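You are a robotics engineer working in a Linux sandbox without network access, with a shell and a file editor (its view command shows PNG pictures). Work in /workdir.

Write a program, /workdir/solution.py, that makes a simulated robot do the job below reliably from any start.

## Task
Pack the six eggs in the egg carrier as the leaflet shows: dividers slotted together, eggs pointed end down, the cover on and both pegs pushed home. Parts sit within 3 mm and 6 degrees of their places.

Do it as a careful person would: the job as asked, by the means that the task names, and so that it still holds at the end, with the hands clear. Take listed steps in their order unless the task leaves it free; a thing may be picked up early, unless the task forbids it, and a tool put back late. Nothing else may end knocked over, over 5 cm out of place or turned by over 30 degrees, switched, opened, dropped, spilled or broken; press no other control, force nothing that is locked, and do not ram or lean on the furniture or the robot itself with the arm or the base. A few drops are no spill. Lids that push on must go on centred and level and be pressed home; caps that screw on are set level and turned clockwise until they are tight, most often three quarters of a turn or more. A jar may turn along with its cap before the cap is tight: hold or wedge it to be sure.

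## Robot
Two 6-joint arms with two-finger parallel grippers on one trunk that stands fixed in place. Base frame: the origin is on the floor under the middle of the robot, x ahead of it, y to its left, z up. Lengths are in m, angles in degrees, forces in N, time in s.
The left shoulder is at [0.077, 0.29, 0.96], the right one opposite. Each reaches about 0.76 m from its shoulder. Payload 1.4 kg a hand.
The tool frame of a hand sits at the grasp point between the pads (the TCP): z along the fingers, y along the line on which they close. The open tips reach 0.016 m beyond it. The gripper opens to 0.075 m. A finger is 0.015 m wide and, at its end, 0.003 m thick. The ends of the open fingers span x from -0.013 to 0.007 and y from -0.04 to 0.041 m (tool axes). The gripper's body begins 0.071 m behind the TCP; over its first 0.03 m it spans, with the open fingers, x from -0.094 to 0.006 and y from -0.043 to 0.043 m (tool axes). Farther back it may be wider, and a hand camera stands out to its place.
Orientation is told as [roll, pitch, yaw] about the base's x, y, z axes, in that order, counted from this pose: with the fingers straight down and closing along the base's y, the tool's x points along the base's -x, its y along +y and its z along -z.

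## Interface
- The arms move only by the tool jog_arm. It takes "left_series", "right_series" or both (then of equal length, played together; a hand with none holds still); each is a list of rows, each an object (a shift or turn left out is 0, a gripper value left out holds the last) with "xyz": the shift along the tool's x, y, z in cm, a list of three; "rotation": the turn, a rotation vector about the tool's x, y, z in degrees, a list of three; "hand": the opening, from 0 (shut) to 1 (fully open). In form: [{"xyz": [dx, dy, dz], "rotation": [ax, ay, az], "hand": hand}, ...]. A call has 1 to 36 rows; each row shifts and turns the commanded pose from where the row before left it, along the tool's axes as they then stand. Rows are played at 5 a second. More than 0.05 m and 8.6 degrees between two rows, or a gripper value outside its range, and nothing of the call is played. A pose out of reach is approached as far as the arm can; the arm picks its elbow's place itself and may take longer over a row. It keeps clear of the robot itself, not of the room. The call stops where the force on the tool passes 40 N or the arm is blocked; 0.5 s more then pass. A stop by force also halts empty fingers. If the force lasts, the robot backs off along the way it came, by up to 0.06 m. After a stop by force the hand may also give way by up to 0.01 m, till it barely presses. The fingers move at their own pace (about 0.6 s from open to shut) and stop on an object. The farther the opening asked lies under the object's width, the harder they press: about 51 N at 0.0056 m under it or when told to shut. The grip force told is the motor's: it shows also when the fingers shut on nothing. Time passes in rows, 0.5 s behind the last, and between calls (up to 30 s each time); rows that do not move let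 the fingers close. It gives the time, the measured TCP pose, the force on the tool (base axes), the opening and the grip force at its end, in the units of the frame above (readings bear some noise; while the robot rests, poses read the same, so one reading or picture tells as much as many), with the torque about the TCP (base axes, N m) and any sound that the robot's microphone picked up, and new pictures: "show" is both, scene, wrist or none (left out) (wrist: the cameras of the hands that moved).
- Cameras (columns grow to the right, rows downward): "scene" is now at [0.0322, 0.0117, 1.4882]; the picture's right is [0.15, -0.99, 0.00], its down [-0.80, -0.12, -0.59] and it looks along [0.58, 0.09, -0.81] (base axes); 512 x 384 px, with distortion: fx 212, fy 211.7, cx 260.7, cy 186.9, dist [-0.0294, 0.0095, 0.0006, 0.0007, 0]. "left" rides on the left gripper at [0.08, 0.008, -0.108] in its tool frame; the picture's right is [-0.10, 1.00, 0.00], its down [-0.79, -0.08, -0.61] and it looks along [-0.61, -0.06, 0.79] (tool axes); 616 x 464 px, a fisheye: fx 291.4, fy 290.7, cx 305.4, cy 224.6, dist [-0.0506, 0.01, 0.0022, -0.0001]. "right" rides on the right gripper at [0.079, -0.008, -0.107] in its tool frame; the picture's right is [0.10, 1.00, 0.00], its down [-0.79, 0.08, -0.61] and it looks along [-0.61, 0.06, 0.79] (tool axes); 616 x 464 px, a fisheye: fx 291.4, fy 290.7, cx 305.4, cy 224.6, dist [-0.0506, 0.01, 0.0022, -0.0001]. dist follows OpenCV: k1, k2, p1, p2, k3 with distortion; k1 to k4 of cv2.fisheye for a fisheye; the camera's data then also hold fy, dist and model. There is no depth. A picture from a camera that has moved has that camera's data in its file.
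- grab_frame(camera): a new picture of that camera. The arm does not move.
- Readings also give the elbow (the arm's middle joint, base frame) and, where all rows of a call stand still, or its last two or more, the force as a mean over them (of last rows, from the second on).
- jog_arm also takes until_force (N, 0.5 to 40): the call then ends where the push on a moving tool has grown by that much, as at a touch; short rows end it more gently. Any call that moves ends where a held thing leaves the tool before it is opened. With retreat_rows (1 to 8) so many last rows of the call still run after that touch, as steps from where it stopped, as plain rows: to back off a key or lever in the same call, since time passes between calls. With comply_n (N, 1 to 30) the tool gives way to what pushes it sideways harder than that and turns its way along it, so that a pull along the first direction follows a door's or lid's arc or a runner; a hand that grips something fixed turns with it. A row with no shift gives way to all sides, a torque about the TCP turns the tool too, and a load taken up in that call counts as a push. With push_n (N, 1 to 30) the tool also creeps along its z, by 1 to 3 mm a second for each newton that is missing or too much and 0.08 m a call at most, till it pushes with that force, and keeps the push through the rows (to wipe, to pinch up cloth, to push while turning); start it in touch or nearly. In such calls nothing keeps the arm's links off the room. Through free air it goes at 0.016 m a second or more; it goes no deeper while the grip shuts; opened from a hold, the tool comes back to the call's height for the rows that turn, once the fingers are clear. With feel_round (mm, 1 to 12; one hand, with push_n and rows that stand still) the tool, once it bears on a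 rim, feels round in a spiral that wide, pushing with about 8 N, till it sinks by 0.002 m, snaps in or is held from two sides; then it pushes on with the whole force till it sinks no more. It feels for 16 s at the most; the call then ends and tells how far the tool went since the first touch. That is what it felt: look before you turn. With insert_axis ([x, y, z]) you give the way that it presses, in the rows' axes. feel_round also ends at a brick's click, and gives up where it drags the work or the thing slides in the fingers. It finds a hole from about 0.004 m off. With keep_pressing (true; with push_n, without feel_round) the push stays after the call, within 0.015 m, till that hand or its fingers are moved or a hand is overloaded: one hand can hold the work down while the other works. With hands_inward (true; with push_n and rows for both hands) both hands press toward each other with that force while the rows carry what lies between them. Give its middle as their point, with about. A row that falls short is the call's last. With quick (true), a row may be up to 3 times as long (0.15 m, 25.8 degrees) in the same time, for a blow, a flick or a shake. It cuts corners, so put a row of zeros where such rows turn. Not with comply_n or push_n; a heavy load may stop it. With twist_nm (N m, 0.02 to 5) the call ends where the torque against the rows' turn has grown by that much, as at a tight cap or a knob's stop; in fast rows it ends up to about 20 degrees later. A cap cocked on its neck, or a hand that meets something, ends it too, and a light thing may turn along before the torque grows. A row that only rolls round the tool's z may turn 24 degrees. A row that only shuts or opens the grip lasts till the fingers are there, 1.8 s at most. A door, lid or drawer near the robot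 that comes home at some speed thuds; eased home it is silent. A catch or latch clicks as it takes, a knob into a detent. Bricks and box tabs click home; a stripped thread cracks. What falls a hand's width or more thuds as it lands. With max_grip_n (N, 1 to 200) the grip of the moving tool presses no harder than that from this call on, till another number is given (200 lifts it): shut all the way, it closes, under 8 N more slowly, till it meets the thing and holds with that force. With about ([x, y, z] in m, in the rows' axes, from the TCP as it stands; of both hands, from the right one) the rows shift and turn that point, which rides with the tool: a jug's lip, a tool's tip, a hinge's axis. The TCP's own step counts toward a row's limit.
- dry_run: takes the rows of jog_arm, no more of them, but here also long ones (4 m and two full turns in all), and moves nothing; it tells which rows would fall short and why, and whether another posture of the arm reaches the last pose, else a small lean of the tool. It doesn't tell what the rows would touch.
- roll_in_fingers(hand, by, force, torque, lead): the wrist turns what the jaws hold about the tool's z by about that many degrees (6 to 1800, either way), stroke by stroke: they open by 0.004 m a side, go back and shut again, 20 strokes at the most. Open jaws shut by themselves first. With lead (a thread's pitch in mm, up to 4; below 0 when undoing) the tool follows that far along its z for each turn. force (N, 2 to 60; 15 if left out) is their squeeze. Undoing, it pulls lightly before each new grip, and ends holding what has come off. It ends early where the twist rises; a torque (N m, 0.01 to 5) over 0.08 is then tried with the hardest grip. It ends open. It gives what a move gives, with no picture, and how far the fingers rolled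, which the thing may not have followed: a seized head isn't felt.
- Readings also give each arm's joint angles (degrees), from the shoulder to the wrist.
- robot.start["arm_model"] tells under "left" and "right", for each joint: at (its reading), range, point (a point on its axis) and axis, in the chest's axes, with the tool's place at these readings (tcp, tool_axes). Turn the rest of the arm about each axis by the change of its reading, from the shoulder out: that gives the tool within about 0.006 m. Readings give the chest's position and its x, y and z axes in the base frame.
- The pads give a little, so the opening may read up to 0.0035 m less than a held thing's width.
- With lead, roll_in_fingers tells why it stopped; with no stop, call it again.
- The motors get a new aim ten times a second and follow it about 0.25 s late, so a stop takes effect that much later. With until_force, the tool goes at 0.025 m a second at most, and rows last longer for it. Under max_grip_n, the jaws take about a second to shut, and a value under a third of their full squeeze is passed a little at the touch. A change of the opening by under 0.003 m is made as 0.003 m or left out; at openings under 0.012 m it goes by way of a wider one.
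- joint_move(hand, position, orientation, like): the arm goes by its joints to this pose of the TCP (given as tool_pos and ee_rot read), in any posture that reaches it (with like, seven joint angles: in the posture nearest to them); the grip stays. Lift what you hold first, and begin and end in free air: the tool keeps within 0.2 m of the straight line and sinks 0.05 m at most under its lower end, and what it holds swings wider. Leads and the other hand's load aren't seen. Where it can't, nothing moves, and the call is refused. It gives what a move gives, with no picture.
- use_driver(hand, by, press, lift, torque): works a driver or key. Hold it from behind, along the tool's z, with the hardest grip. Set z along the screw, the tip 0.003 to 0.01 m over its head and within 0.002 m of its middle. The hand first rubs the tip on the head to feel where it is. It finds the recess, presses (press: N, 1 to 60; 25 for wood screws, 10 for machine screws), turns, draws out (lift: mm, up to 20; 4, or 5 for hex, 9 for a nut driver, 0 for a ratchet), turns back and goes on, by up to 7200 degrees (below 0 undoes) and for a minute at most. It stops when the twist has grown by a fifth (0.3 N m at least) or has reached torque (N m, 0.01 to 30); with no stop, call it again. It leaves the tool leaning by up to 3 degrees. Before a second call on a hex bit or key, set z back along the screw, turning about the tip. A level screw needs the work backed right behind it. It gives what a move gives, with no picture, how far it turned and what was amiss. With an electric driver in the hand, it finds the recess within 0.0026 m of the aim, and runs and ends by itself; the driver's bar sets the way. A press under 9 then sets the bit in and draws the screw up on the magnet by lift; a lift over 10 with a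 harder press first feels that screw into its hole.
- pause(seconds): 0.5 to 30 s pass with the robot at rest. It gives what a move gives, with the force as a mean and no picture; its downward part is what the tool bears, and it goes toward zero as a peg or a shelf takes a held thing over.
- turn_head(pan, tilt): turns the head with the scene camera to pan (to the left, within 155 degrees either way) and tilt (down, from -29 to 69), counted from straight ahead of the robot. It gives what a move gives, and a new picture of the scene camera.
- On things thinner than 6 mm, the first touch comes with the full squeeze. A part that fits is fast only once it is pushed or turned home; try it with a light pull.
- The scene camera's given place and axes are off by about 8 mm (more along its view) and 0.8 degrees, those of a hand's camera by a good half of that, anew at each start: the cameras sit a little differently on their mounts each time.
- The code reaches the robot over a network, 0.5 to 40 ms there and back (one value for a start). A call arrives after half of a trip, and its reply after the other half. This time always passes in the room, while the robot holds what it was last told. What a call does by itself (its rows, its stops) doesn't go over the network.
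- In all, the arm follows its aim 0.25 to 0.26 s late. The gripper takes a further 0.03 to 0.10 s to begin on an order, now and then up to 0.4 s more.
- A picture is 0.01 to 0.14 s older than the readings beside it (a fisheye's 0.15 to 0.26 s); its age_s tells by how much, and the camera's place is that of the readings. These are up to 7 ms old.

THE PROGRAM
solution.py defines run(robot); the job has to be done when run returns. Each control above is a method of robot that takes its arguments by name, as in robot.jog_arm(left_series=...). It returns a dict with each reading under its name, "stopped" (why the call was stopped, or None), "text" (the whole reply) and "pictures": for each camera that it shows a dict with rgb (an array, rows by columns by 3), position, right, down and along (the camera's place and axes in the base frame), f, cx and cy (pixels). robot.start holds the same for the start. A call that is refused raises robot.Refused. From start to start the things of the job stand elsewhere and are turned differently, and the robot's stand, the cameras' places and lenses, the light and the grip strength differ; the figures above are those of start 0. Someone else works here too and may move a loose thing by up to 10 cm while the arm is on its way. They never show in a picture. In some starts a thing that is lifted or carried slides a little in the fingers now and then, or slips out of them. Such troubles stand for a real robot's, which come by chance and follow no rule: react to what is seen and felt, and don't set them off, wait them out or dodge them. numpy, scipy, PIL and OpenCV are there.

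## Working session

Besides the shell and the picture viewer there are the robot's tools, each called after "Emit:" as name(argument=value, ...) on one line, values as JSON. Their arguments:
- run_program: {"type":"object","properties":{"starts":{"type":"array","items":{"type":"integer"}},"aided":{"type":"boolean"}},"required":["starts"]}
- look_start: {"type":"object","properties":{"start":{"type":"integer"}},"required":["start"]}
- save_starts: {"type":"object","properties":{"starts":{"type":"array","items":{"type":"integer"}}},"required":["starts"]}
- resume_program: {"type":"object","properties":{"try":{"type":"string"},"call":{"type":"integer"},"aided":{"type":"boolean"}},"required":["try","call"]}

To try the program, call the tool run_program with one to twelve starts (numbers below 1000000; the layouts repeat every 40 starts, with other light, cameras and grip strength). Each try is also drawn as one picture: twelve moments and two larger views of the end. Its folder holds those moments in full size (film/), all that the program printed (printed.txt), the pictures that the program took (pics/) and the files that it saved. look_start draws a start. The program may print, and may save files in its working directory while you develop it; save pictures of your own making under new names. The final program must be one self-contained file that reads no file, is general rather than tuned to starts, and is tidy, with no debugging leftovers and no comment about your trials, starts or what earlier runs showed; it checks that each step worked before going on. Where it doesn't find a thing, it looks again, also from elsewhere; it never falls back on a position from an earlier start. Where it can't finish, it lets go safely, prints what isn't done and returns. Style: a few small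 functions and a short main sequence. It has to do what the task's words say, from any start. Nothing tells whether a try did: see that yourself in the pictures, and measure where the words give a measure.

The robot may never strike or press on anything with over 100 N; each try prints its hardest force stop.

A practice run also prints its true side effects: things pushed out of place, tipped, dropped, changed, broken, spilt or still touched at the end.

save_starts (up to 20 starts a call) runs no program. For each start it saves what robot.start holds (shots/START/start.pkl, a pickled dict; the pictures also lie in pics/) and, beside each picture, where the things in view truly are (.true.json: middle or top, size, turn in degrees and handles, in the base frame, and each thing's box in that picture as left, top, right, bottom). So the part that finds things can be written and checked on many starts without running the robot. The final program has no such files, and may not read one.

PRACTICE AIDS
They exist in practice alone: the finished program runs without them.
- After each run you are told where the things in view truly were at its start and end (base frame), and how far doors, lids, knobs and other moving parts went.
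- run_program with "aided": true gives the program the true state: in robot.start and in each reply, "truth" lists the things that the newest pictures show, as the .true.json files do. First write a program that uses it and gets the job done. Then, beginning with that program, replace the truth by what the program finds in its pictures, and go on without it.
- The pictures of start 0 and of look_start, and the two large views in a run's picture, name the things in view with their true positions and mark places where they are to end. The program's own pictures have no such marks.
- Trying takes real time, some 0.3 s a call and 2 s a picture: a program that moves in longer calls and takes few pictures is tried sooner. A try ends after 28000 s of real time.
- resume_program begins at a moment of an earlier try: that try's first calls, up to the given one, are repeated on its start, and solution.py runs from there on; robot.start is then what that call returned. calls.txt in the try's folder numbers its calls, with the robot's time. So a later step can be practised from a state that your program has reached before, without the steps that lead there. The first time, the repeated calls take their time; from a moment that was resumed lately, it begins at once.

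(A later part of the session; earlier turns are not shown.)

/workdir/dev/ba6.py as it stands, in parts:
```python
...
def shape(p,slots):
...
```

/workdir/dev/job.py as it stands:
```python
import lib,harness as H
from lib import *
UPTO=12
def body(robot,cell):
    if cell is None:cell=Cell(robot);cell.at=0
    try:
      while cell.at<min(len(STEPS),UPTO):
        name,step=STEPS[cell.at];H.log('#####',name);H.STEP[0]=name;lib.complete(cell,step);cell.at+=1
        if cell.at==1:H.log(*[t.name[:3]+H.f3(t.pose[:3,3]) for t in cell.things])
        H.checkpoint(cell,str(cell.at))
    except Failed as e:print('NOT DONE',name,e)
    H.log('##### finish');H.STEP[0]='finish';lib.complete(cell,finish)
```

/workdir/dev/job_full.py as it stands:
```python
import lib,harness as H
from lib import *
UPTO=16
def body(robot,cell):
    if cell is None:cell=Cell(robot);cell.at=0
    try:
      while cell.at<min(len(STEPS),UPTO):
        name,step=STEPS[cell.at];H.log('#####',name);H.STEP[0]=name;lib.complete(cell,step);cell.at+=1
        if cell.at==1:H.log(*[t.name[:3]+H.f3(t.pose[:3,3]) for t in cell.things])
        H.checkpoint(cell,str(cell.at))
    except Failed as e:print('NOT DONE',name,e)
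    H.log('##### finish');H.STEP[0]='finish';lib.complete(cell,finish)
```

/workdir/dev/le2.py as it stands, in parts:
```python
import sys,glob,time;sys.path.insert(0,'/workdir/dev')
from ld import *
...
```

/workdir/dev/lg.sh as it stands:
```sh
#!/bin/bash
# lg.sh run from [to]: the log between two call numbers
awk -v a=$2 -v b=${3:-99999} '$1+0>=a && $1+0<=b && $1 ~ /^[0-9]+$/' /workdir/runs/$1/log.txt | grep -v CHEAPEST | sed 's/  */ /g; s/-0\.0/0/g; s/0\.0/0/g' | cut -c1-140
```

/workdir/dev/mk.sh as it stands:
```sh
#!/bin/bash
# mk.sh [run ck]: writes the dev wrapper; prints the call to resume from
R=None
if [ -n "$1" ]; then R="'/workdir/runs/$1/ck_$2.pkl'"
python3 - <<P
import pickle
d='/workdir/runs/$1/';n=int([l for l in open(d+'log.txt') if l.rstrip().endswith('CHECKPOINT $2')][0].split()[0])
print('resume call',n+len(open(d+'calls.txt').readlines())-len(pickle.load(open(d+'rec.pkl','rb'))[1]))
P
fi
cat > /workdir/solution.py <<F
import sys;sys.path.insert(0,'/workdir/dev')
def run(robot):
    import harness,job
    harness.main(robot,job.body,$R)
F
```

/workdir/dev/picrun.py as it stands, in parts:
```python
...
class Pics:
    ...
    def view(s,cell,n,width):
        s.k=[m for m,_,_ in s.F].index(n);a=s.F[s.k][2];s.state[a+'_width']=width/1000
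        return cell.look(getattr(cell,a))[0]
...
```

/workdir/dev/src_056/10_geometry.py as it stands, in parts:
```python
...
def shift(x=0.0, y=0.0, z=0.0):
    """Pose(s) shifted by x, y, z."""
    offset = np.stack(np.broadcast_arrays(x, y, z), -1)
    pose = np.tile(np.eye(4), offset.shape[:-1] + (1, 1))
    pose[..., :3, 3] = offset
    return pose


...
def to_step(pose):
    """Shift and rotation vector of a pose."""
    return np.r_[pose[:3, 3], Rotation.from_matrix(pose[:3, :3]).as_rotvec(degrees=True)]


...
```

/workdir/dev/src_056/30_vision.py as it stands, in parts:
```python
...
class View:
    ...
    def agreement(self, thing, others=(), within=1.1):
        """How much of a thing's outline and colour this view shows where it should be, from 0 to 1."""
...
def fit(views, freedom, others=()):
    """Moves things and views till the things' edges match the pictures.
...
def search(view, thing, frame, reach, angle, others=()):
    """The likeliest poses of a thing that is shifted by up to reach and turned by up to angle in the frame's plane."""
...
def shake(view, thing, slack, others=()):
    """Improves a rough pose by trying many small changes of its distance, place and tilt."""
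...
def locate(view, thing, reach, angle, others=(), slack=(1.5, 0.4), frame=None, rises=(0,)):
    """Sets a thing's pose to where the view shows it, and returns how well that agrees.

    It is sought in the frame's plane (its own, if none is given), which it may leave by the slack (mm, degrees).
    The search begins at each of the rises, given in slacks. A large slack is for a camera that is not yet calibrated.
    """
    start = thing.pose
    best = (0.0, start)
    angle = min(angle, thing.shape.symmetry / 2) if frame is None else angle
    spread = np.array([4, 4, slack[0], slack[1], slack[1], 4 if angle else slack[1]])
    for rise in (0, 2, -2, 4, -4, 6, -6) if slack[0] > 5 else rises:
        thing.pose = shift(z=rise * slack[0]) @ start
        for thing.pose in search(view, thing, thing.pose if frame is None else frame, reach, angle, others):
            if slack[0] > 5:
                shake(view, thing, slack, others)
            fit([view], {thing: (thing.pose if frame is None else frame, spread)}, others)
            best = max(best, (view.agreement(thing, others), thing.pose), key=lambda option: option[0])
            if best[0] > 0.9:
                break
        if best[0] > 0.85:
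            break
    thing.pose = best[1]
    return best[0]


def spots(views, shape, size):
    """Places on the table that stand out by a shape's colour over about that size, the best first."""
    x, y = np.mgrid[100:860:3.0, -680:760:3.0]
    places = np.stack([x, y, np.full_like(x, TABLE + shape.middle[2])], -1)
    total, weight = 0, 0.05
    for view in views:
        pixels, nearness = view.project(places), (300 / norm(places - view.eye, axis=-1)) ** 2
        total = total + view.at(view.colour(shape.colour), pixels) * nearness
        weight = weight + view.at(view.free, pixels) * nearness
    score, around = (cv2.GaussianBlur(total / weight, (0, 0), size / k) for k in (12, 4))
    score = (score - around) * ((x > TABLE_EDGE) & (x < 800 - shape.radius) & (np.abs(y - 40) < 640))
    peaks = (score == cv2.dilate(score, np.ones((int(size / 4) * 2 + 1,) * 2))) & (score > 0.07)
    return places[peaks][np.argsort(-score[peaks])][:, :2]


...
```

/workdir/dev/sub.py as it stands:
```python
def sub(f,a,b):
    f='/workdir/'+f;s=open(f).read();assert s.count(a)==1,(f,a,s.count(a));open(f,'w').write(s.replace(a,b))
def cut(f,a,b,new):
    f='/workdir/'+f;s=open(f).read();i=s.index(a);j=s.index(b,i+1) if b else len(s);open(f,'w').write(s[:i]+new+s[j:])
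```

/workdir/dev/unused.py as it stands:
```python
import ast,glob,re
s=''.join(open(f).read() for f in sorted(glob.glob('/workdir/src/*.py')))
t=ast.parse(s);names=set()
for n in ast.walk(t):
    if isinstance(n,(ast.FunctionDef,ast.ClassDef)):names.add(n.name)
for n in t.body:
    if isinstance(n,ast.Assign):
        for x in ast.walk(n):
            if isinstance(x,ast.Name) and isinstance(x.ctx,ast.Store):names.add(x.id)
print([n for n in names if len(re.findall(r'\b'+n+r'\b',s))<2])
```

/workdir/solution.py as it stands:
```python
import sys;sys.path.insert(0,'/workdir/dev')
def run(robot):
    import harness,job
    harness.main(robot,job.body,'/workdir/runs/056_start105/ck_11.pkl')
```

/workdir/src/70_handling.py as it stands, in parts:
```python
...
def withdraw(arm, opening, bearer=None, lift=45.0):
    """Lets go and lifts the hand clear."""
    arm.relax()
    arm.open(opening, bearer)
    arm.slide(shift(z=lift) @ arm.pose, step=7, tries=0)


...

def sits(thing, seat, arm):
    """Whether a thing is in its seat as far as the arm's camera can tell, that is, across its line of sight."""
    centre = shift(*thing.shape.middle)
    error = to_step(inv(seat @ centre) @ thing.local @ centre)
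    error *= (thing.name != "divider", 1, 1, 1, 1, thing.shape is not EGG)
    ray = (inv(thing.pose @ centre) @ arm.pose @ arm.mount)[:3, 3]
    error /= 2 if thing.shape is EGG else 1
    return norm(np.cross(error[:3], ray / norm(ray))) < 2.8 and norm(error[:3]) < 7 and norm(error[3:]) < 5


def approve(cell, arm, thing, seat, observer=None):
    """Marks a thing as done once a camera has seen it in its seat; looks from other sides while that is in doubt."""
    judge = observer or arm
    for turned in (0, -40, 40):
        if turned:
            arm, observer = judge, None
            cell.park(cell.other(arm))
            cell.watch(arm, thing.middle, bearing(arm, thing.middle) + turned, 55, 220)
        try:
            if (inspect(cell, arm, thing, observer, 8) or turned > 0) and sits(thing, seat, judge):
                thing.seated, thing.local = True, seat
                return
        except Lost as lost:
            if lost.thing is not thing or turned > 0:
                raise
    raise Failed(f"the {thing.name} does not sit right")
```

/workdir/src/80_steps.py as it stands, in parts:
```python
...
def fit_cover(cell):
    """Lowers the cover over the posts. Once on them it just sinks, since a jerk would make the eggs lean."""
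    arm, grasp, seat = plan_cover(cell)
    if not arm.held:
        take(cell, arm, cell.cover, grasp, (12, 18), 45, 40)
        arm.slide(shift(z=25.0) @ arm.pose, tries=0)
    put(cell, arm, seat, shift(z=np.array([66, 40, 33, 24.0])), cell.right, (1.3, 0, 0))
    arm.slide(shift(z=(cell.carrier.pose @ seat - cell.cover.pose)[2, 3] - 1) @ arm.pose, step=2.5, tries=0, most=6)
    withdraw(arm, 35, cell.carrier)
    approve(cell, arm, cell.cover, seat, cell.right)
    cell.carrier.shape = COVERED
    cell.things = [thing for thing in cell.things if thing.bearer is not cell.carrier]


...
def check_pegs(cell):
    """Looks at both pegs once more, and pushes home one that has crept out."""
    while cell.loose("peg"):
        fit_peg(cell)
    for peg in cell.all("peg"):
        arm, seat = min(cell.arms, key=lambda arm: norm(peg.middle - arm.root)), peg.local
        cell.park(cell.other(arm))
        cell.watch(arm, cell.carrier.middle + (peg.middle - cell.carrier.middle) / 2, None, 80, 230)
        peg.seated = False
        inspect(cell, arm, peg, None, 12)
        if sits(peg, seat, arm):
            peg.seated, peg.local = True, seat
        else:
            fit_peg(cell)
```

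View /workdir/pics/m.png

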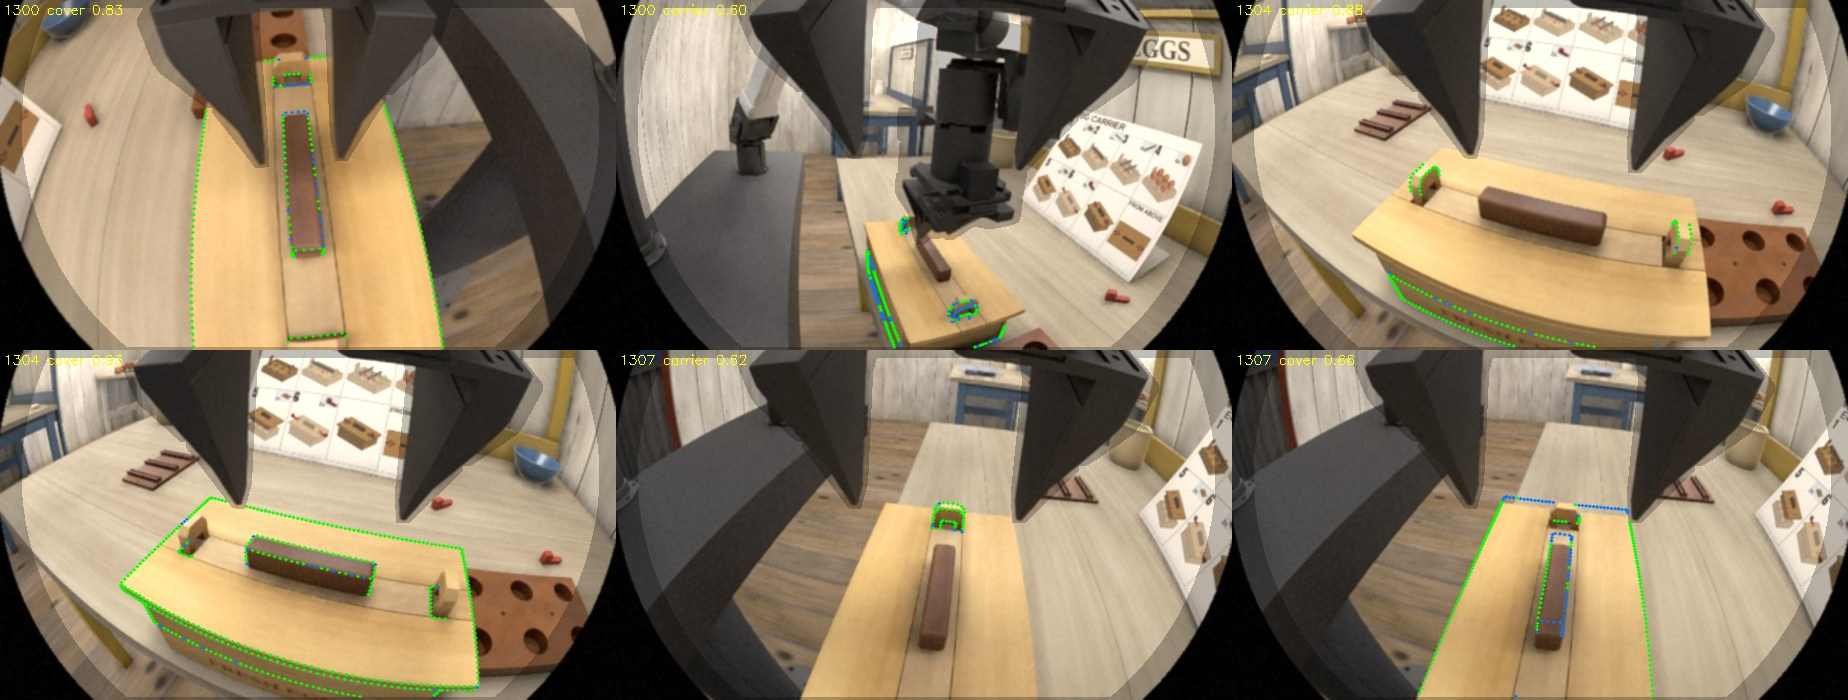

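```bash
cd /workdir; cat > /tmp/e.py <<'E'
import sys;sys.path.insert(0,'/workdir/dev')
from sub import *
cut('src/30_vision.py','    start = thing.pose\n    best = (0.0, start)','def spots','''    start = thing.pose
    best = (0.0, 0.0, start)
    angle = min(angle, thing.shape.symmetry / 2) if frame is None else angle
    spread = np.array([4, 4, slack[0], slack[1], slack[1], 4 if angle else slack[1]])
    for rise in (0, 2, -2, 4, -4, 6, -6) if slack[0] > 5 else rises:
        thing.pose = shift(z=rise * slack[0]) @ start
        for thing.pose in search(view, thing, thing.pose if frame is None else frame, reach, angle, others):
            if slack[0] > 5:
                shake(view, thing, slack, others)
            fit([view], {thing: (thing.pose if frame is None else frame, spread)}, others)
            score = view.agreement(thing, others)
            best = max(best, (score - 0.03 * abs(rise) / slack[0], score, thing.pose), key=lambda option: option[0])
            if best[1] > 0.9:
                break
        if best[1] > 0.85:
            break
    _, score, thing.pose = best
    return score


''')
sub('src/70_handling.py','''def sits(thing, seat, arm):
    """Whether a thing is in its seat as far as the arm's camera can tell, that is, across its line of sight."""
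    centre = shift(*thing.shape.middle)
    error = to_step(inv(seat @ centre) @ thing.local @ centre)
''','''def sits(cell, thing, seat, arm):
    """Whether a thing is in its seat as far as the arm's camera can tell, that is, across its line of sight."""
    centre = shift(*thing.shape.middle)
    error = to_step(inv(cell.carrier.pose @ seat @ centre) @ thing.pose @ centre)
''')
sub('src/70_handling.py','''and sits(thing, seat, judge):
                thing.seated, thing.local = True, seat
''','''and sits(cell, thing, seat, judge):
                thing.seated, thing.bearer, thing.local = True, cell.carrier, seat
''')
sub('src/80_steps.py','if sits(peg, seat, arm)','if sits(cell, peg, seat, arm)')
sub('src/80_steps.py','withdraw(arm, 35, cell.carrier)','withdraw(arm, 35)')
E
python3 /tmp/e.py; cat runs/056_start103/printed.txt;  dev/lg.sh 056_start103 1530 1800 | cut -c1-135 | grep -v "see r peg\|see l peg"
```

```text
967 egg 6 of 6 / approach : the egg is not where it was
986 turn egg 77
1070 turn egg 49
1673 peg 2 of 2 / put : the peg does not go into its place
cpu 278
1533 slide r 10 calls way [1.2 -12.8 -0.4] err [1.0 3.5 -1.2 0.7 -0.2 0] lead [0.6 -8.0 -4.8]
1535 see r carrier 0.78 moved [0.9 -1.1 0.1 -0.2 0 0]
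1535 => peg [-126.6 0.1 77.8] ypr [0.1 0.8 0.3] grip [4.9 -15.8 27.9] F [-0.2 1.9 1.8]
1538 slide r 2 calls way [-1.1 6.1 -0.3] err [1.2 -0.5 0.1 0.1 0.1 -0.3] lead [-1.2 0.2 -1.2]
1541 slide r 3 calls way [-1.3 2.5 11.3] err [-0.7 -0.6 -2.7 -0.3 0.2 0] lead [-2.3 0.1 -0.4]
1543 see r carrier 0.75 moved [-1.7 2.7 0.4 0.1 0.3 0.5]
1543 => peg [-132.3 1.5 87.0] ypr [-0.3 -0.5 0] grip [4.7 -15.9 28.1] F [-1.8 -2.1 -0.8]
1546 slide r 3 calls way [-0.9 2.4 2.8] err [-0.3 0 -0.2 -0.4 0.2 -0.1] lead [-3.0 0.7 0.6]
1548 see r carrier 0.75 moved [0 1.4 0.2 0 0 0.3]
1548 => peg [-134.2 0.7 89.1] ypr [-0.1 -0.5 -0.1] grip [4.7 -16.0 28.1] F [-1.2 -1.2 -0.4]
1553 slide r 5 calls way [0 -1.3 -10.8] err [-0.4 0.4 -0.3 0.1 -0.1 -0.1] lead [-1.3 0.9 3.8]
1555 see r carrier 0.74 moved [0.9 0.2 -0.2 0 -0.1 0.1]
1555 => peg [-134.2 -0.5 78.4] ypr [0.2 0.1 -0.1] grip [4.7 -16.0 28.1] F [-0.6 -0.7 -0.6]
1565 slide r 10 calls way [1.4 -13.1 -0.4] err [0.1 4.4 1.3 1.2 0.1 -0.2] lead [0.2 -8.0 -5.9]
1567 see r carrier 0.80 moved [1.6 -1.8 0 -0.2 0 0.1]
1567 => peg [-128.3 -0.8 79.9] ypr [0.1 1.5 -0.1] grip [4.7 -16.0 28.1] F [-0.6 0.5 0.2]
1570 slide r 2 calls way [-0.2 3.4 -4.7] err [2.1 -0.2 0.7 0 0.2 -0.1] lead [-1.8 0 -1.1]
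1573 slide r 3 calls way [-2.1 2.2 10.8] err [-0.6 0.1 -1.4 -0.1 0.3 0] lead [-2.0 -0.6 -0.6]
1575 see r carrier 0.74 moved [-0.7 3.2 -0.2 0.2 0 0.6]
1575 => peg [-132.7 2.0 88.1] ypr [-0.3 -0.4 -0.3] grip [4.8 -16.0 28.0] F [-0.1 -1.7 0.1]
1579 slide r 4 calls way [-3.0 2.0 2.3] err [0.3 -0.3 0 -0.2 -0.1 -0.1] lead [-2.1 0.3 3.1]
1581 see r carrier 0.75 moved [0.3 1.0 0.4 0 0 0.3]
1581 => peg [-134.3 -0.4 90.2] ypr [-0.1 -0.2 0.3] grip [4.8 -16.0 28.0] F [-0.2 -1.3 -1.3]
1588 slide r 7 calls way [-0.2 -1.3 -11.1] err [0.4 0 0.3 0 0 0.2] lead [-0.7 0.2 3.8]
1590 see r carrier 0.77 moved [1.5 -0.6 -0.1 0 -0.1 0.1]
1590 => peg [-134.4 -1.7 79.5] ypr [0.4 0 -0.1] grip [4.8 -16.0 28.0] F [-0.9 -0.7 -0.5]
1600 slide r 10 calls way [1.2 -13.4 -0.6] err [0.1 5.5 0.8 1.4 0 0.1] lead [0.1 -8.0 -6.3]
1602 see r carrier 0.79 moved [1.0 -0.6 -0.2 -0.2 0 0.2]
1602 => peg [-128.4 -1.1 80.2] ypr [0.1 1.5 -0.1] grip [4.8 -16.0 28.0] F [0 2.6 0.7]
1605 slide r 2 calls way [0.3 4.4 -2.8] err [1.3 -1.0 0.1 0 -0.1 -0.3] lead [-1.1 0.2 -1.0]
1608 slide r 3 calls way [-1.3 3.0 11.3] err [1.1 0.3 0.9 -0.1 0 0] lead [-2.5 -0.1 -1.3]
1610 see r carrier 0.75 moved [-2.5 3.2 0.9 0.1 0.6 0.5]
1610 => peg [-132.8 2.1 91.1] ypr [-0.4 -0.3 0.4] grip [5.1 -16.1 27.5] F [-1.0 -3.2 0.2]
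1611 slide r 1 calls way [-0.7 2.0 -1.8] err [0.2 0 0.5 0 -0.1 -0.2] lead [-2.5 -0.1 -1.3]
1613 see r carrier 0.73 moved [0.4 0.8 -0.3 0 -0.2 0.1]
1613 => peg [-134.9 1.9 90.3] ypr [-0.2 0 -0.1] grip [5.1 -16.1 27.5] F [-1.5 -2.3 0.4]
1617 slide r 4 calls way [-0.5 -1.8 -12.5] err [0 0.4 0.4 0 0 0] lead [-2.0 0.3 1.0]
1619 see r carrier 0.74 moved [0.6 0.4 0.4 0 -0.1 0.2]
1619 => peg [-133.5 1.3 77.8] ypr [0 -0.2 -0.1] grip [5.1 -16.1 27.5] F [0.8 2.5 1.5]
1629 slide r 10 calls way [0.3 -12.6 0] err [-0.2 4.3 1.1 1.0 0.1 0.1] lead [2.5 -8.0 -3.9]
1631 see r carrier 0.77 moved [2.0 -1.8 -0.3 -0.1 0 -0.1]
1631 => peg [-128.2 -1.1 79.3] ypr [0.4 1.1 -0.1] grip [5.0 -16.1 27.5] F [-2.5 -0.7 -1.1]
1634 slide r 2 calls way [1.8 5.6 -2.4] err [0.2 0.4 0.7 0.2 0.3 0.1] lead [-0.1 -0.1 -0.6]
1637 slide r 3 calls way [-0.2 1.6 10.7] err [0.6 -0.5 -1.6 -0.1 0 -0.3] lead [-1.6 0 -1.0]
1639 see r carrier 0.73 moved [-1.0 3.3 -0.5 0.2 -0.1 0.6]
1639 => peg [-132.0 4.7 87.4] ypr [-0.7 -0.4 0] grip [4.9 -16.1 27.6] F [-0.9 -1.9 -0.7]
1643 slide r 4 calls way [-6.3 2.6 3.5] err [0 0.1 0.4 -0.3 -0.1 0] lead [-1.8 0.9 3.4]
1645 see r carrier 0.75 moved [0.6 1.1 0.5 0.1 0.1 0.4]
1645 => peg [-134.9 -1.5 90.7] ypr [-0.1 -0.3 0.2] grip [5.0 -16.1 27.6] F [-0.4 -1.4 -0.4]
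1654 slide r 9 calls way [0.2 -1.9 -11.2] err [0.2 0.9 0.3 0.1 0 -0.1] lead [-0.4 -1.2 -1.1]
1656 see r carrier 0.75 moved [1.4 -0.8 -0.4 -0.1 -0.2 0]
1656 => peg [-135.2 -2.5 80.4] ypr [0.1 0.2 -0.2] grip [5.0 -16.1 27.6] F [0.4 0.7 -0.5]
1666 slide r 10 calls way [1.3 -14.1 -1.1] err [0.4 5.3 0.6 1.1 0.2 0.2] lead [0.5 -8.0 -3.1]
1668 see r carrier 0.76 moved [1.3 -0.9 0.3 -0.1 0 0.2]
1668 => peg [-128.2 -1.9 79.6] ypr [0.3 1.2 -0.2] grip [4.9 -16.1 27.6] F [0.6 3.2 0.3]
1670 slide r 1 calls way [1.3 3.4 -1.9] err [0.9 0.3 1.4 -0.1 0.3 0.1] lead [-0.6 -0.2 -0.9]
1673 slide r 3 calls way [-1.0 1.6 10] err [0 -2.7 -5.8 -0.7 0.5 0] lead [-1.7 1.3 3.6]
1673 FAILED in put : the peg does not go into its place
1673 RECOVER
1674 shut r 17.3
1681 slide r 6 calls way [-7.3 -0.2 38.6] err [0.3 0.6 0.6 0.2 -0.2 -0.4] lead [-2.0 0.2 3.0]
1681 PUT
1682 carry r 1 calls err [-0.5 1.4 4.2 -0.2 0 -0.2]
1684 see r carrier 0.78 moved [0.1 1.5 -0.4 0 0 0.2]
1684 => peg [-135.5 -0.1 110] ypr [-0.5 -0.3 0] grip [5.1 -16.1 27.2] F [-0.6 0.4 0.3]
1690 slide r 6 calls way [0.1 -0.6 -19.9] err [0 -0.1 -0.5 -0.1 0 -0.1] lead [0.3 0 3.3]
1692 see r carrier 0.73 moved [0.3 1.3 0.7 0.1 0.2 0.2]
1692 => peg [-134.5 -0.3 88.6] ypr [-0.1 -0.2 0.1] grip [5.1 -16.1 27.2] F [1.1 -0.8 -0.9]
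1699 slide r 7 calls way [0.4 -1.5 -9.9] err [0.1 0.3 0.3 0.2 -0.1 0.1] lead [0.3 -0.5 2.8]
1701 see r carrier 0.75 moved [0.4 0.3 0 -0.1 -0.1 0.2]
1701 => peg [-133.6 0.2 78.9] ypr [0.1 0.1 0] grip [5.1 -16.2 27.2] F [1.4 1.7 0.1]
1711 slide r 10 calls way [0 -12.5 -0.4] err [0.5 0.7 1.1 -0.1 0 0] lead [-2.9 -4.4 -1.0]
1713 see r carrier 0.79 moved [-0.5 1.2 -0.2 0 0 0.2]
1713 => peg [-121.4 1.4 80] ypr [-0.1 0 0] grip [5.2 -16.1 27.2] F [-1.1 -2.8 -0.3]
1722 slide r 9 calls way [-1.3 -10.5 -1.5] err [-0.6 -0.6 0.6 -0.1 0.1 0.1] lead [-6.4 -6.2 -2.8]
1724 see r carrier 0.78 moved [-1.3 -0.8 -0.4 0 0.1 0.5]
1724 => peg [-110.4 1.7 79.5] ypr [-0.3 -0.1 0] grip [5.2 -16.1 27.3] F [-0.7 -1.0 0.8]
1733 slide r 7 calls way [0 0 45.0] err [1.1 0.2 1.2 0.2 -0.1 0] lead [-2.4 0.6 2.8]
1735 see r carrier 0.82 moved [0.6 0.3 1.0 0.1 0.1 0.1]
1735 => peg [-110.9 1.4 78.3] ypr [0.5 -0.3 0] F [1.2 1.2 0]
1735 PUSH_PEG_HOME peg
1735 APPROACH carrier
1736 travel r [260 -320 990] q [ -4. -16. 115. 70. -1. 4.]
1737 travel l [335.0 108.8 899.4] q [-31. 22. 96. 60. -1. 32.]
1739 see l carrier 0.81 moved [-1.6 -3.1 1.4 -0.7 0.1 -0.1]
1745 slide l 6 calls way [0.3 -2.4 -29.0] err [0.6 -0.3 0.4 0.2 0 -0.1] lead [-0.7 0.5 -2.0]
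1747 see l carrier 0.79 moved [0.7 -0.2 0 -0.3 0 0.1]
1755 slide l 8 calls way [-0.3 0.5 -22.4] err [0.4 0.4 -0.3 0 -0.1 0] lead [0 2.0 -1.5]
1757 see l carrier 0.77 moved [0.3 1.1 0.3 0.1 0.1 0]
1758 shut l 27.3
1767 slide l 7 calls way [0 0 45.0] err [-0.5 0.2 -0.3 0 0 0.2] lead [0.2 -0.4 4.0]
1767 APPROVE peg
1769 see l carrier 0.81 moved [-0.7 0.7 0 0 -0.1 0]
1769 => peg [-95.8 -0.3 77.8] ypr [0.6 0 -0.1] F [0.8 0.3 -0.3]
1769 CHECKPOINT 15
1769 ##### checking the pegs
1770 travel l [260 420 990] q [ 31. -9. 110. 69. -6. -30.]
1771 travel r [350.6 -24.6 914.0] q [44. 39. 67. 72. -1. -1.]
1773 see r carrier 0.83 moved [-1.9 0.8 -1.1 0.4 0.1 0.3]
1773 => peg [97.0 1.0 75.9] ypr [-179.9 0 0] F [-1.1 -1.8 -0.4]
1774 travel r [260 -320 990] q [ -3. -15. 115. 71. -1. 4.]
1775 travel l [343.6 30.3 928.5] q [-44. 34. 71. 71. -2. 0.]
1777 see l carrier 0.85 moved [0.5 -2.5 3.2 -0.2 0.2 0.2]
1777 => peg [-95.9 1.3 76.5] ypr [-0.1 0 -0.1] F [-0.2 -0.1 0.8]
1777 CHECKPOINT 16
1777 ##### finish
1778 travel l [260 420 990] q [ 30. -9. 110. 69. -6. -30.]
```

```bash
cd /workdir; sed 's/UPTO=16/UPTO=13/' dev/job_full.py > dev/job.py; dev/mk.sh 056_start105 8;  dev/mk.sh 056_start107 12
```

```text
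resume call 717
resume call 1045
```

Emit:
resume_program(try="056_start107", call=1045, aided=true)

```text
start 107: the program ran to its end; ended at 1182 s after 127 calls; force stops 0; side effects: none; picture: runs/058_start107/film.png
truly, at the start (base frame, m): egg carrier middle [0.309, 0.025, 0.791], turned -11.0 degrees; long divider middle [0.41, 0.34, 0.76], turned -90.0 degrees; short divider middle [0.46, 0.34, 0.76], turned -90.0 degrees; short divider middle [0.51, 0.34, 0.76], turned -90.0 degrees; brown egg middle [0.247, -0.175, 0.774], turned -90.0 degrees; brown egg middle [0.322, -0.175, 0.774], turned -90.0 degrees; brown egg middle [0.247, -0.25, 0.774], turned -90.0 degrees; brown egg middle [0.322, -0.25, 0.774], turned -90.0 degrees; brown egg middle [0.247, -0.325, 0.774], turned -90.0 degrees; brown egg middle [0.322, -0.325, 0.774], turned -90.0 degrees; carrier cover middle [0.288, 0.3, 0.768], turned 96.0 degrees; locking peg middle [0.437, -0.17, 0.75], turned 92.0 degrees; locking peg middle [0.42, -0.322, 0.75], turned 108.0 degrees; leaflet middle [0.617, -0.025, 0.873], turned -82.0 degrees
truly, at the end (base frame, m): egg carrier middle [0.335, -0.002, 0.791], turned -89.0 degrees; carrier cover middle [0.335, -0.001, 0.812], turned -89.0 degrees; locking peg middle [0.437, -0.17, 0.75], turned 92.0 degrees; locking peg middle [0.42, -0.322, 0.75], turned 108.0 degrees
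3 the cover / approach : the cover is not where it was
cpu 14
```

```bash
cd /workdir; dev/lg.sh 058_start107 0 130 | grep -v slide | cut -c1-120; sed 's/UPTO=16/UPTO=9/' dev/job_full.py > dev/job.py; dev/mk.sh 056_start105 8
```

```text
 0 ##### the cover
 0 APPROACH cover
 1 travel l [287.8 303.2 844.0] q [-11. 1. 137. 42. 1. -73.]
 3 see l cover 0.44 moved [-12.8 11.5 -0.2 0 -0.1 0.3]
 3 FAILED in approach : the cover is not where it was
 3 RECOVER
 10 REFIND cover
 11 travel l [252.3 314.7 974.2] q [ 1. -18. 121. 69. -5. -36.]
 14 travel l [263.1 272.3 974.2] q [ -6. -15. 118. 69. 7. 40.]
 16 APPROACH cover
 17 travel l [267.1 382.1 844.1] q [ 32. 1. 136. 43. 1. 63.]
 19 see l cover 0.85 moved [0.6 0 -1.0 -0.1 -0.1 0.2]
 27 see l cover 0.81 moved [0 0.5 -0.2 0.1 0 0.1]
 39 see l cover 0.80 moved [0.1 -0.3 -0.2 0.2 0.1 -0.2]
 41 shut l 17.8
 47 PUT
 49 carry l 2 calls err [-2.0 -0.4 -5.6 0.2 0.4 0.4]
 50 travel r [236.7 -168.1 1006.4] q [ 15. -43. 135. 48. 37. 29.]
 53 see l cover 0.89 moved [0.3 -0.1 0.3 0 0.1 0]
 53 see r carrier 0.79 moved [-1.2 1.2 0.1 0.2 0.3 0]
 53 => cover [1.3 -1.1 119.5] ypr [-179.6 0 0.1] grip [-1.3 0.3 52.7] F [-1.3 2.1 -2.0]
 65 see l cover 0.87 moved [0 0 0 0 0.1 0]
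 65 => cover [0.5 -0.9 110.4] ypr [179.7 0 0] grip [-1.3 0.3 52.7] F [0.9 -0.8 -1.6]
 81 see l cover 0.88 moved [0 -0.1 -0.1 -0.1 0.1 0]
 81 => cover [0.2 -0.1 83.3] ypr [-179.9 0.1 0.1] grip [-1.4 0.3 52.8] F [1.3 -1.7 -1.7]
 92 see l cover 0.86 moved [0 0 0 0 0 0]
 92 => cover [-0.7 0.1 75.8] ypr [179.8 -0.1 0.1] grip [-1.4 0.3 52.8] F [-0.5 0.3 -2.9]
 103 see l cover 0.86 moved [0 0.3 0.1 0 0.1 0]
 103 => cover [-1.5 0.4 66.6] ypr [-179.9 -0.1 0.1] grip [-1.1 0.3 52.8] F [-0.7 1.1 -1.8]
 122 APPROVE cover
 125 see l cover 0.82 moved [-1.2 -0.5 0.5 0.1 -0.1 -0.1]
 125 see r carrier 0.85 moved [1.7 0.8 -1.4 0.2 0 -0.1]
 125 => cover [-0.1 -0.6 44.2] ypr [-179.5 0.1 0.4] F [-0.1 -1.5 -0.5]
 125 CHECKPOINT 13
 125 ##### finish
 126 travel l [260 420 990] q [ 29. -9. 110. 70. -4. -29.]
 127 travel r [260 -320 990] q [ -8. -15. 114. 71. 5. 3.]
resume call 717
```

Emit:
resume_program(try="056_start105", call=717, aided=true)

```text
start 105: the program ran to its end; ended at 909 s after 123 calls; force stops 0; side effects: none; picture: runs/059_start105/film.png
truly, at the start (base frame, m): egg carrier middle [0.396, 0.04, 0.791], turned 5.0 degrees; long divider middle [0.46, 0.34, 0.76], turned -90.0 degrees; short divider middle [0.51, 0.34, 0.76], turned -90.0 degrees; short divider middle [0.56, 0.34, 0.76], turned -90.0 degrees; brown egg middle [0.297, -0.175, 0.774], turned -90.0 degrees; brown egg middle [0.427, -0.164, 0.768], turned 164.0 degrees; brown egg middle [0.297, -0.25, 0.774], turned -90.0 degrees; brown egg middle [0.372, -0.25, 0.774], turned -90.0 degrees; brown egg middle [0.297, -0.325, 0.774], turned -90.0 degrees; brown egg middle [0.372, -0.325, 0.774], turned -90.0 degrees; carrier cover middle [0.327, 0.312, 0.768], turned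 -102.0 degrees; locking peg middle [0.488, -0.225, 0.75], turned -7.0 degrees; locking peg middle [0.488, -0.409, 0.75], turned -18.0 degrees
truly, at the end (base frame, m): egg carrier middle [0.339, 0.0, 0.791], turned -89.0 degrees; long divider middle [0.339, 0.0, 0.772], turned 91.0 degrees; short divider middle [0.34, -0.031, 0.772], turned -179.0 degrees; short divider middle [0.338, 0.031, 0.772], turned 1.0 degrees; brown egg middle [0.368, 0.063, 0.774], turned -53.0 degrees; brown egg middle [0.508, -0.151, 0.761], turned 109.0 degrees; brown egg middle [0.306, 0.061, 0.774], turned -134.0 degrees; brown egg middle [0.37, 0.001, 0.774], turned -111.0 degrees; brown egg middle [0.371, -0.061, 0.774], turned 39.0 degrees; brown egg middle [0.372, -0.325, 0.774], turned -90.0 degrees; carrier cover middle [0.327, 0.312, 0.768], turned -102.0 degrees; locking peg middle [0.488, -0.225, 0.75], turned -7.0 degrees; locking peg middle [0.488, -0.409, 0.75], turned -18.0 degrees
3 egg 4 of 6 / approach : the egg is not where it was
cpu 32
```

```bash
cd /workdir; cp dev/job_full.py dev/job.py; dev/mk.sh; python3 dev/unused.py; awk 'length>120' src/*.py; cat dev/fin.py
```

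```text
[]
"""fin.py RUN..: the last true pose of each part relative to the carrier (worst errors), and the troubles"""
from lib import *
for run in sys.argv[1:]:
    d=f'/workdir/runs/{run}/'
    if not os.path.exists(d+'rec.pkl'):print(run,'no record');continue
    st,log=pickle.load(open(d+'rec.pkl','rb'));last={}
    seats={'brown egg':[(x,y,34) for x,y in CUPS],'long divider':[(0,0,32)],'short divider':[(31,0,32),(-31,0,32)],'carrier cover':[(0,0,72)],'locking peg':[(96,0,88),(-96,0,88)]};ref=None
    for i,(n,k,r) in enumerate(log):
        T=r.get('truth') or [];C=[t for t in T if t['name']=='egg carrier']
        if not C:continue
        C=flat(*np.array(C[0]['centre'][:2])*1000,C[0]['yaw'])
        if ref is not None and C[:3,0]@ref<0:C=C@turn('z',180.)
        ref=C[:3,0]
        for t in T:
            p=apply(inv(C),np.array([t['centre']])*1000)[0]
            for s in seats.get(t['name'],[]):
                if norm(p-s)<14:last[t['name'],s]=(norm(p-s),t['tilt'])
    out=[]
    for nm,S in seats.items():out.append(nm.split()[0][:5]+' '+' '.join('%.0f/%s'%last[nm,s] if (nm,s) in last else '-' for s in S))
    print(run[4:],len(log),' | '.join(out))
```

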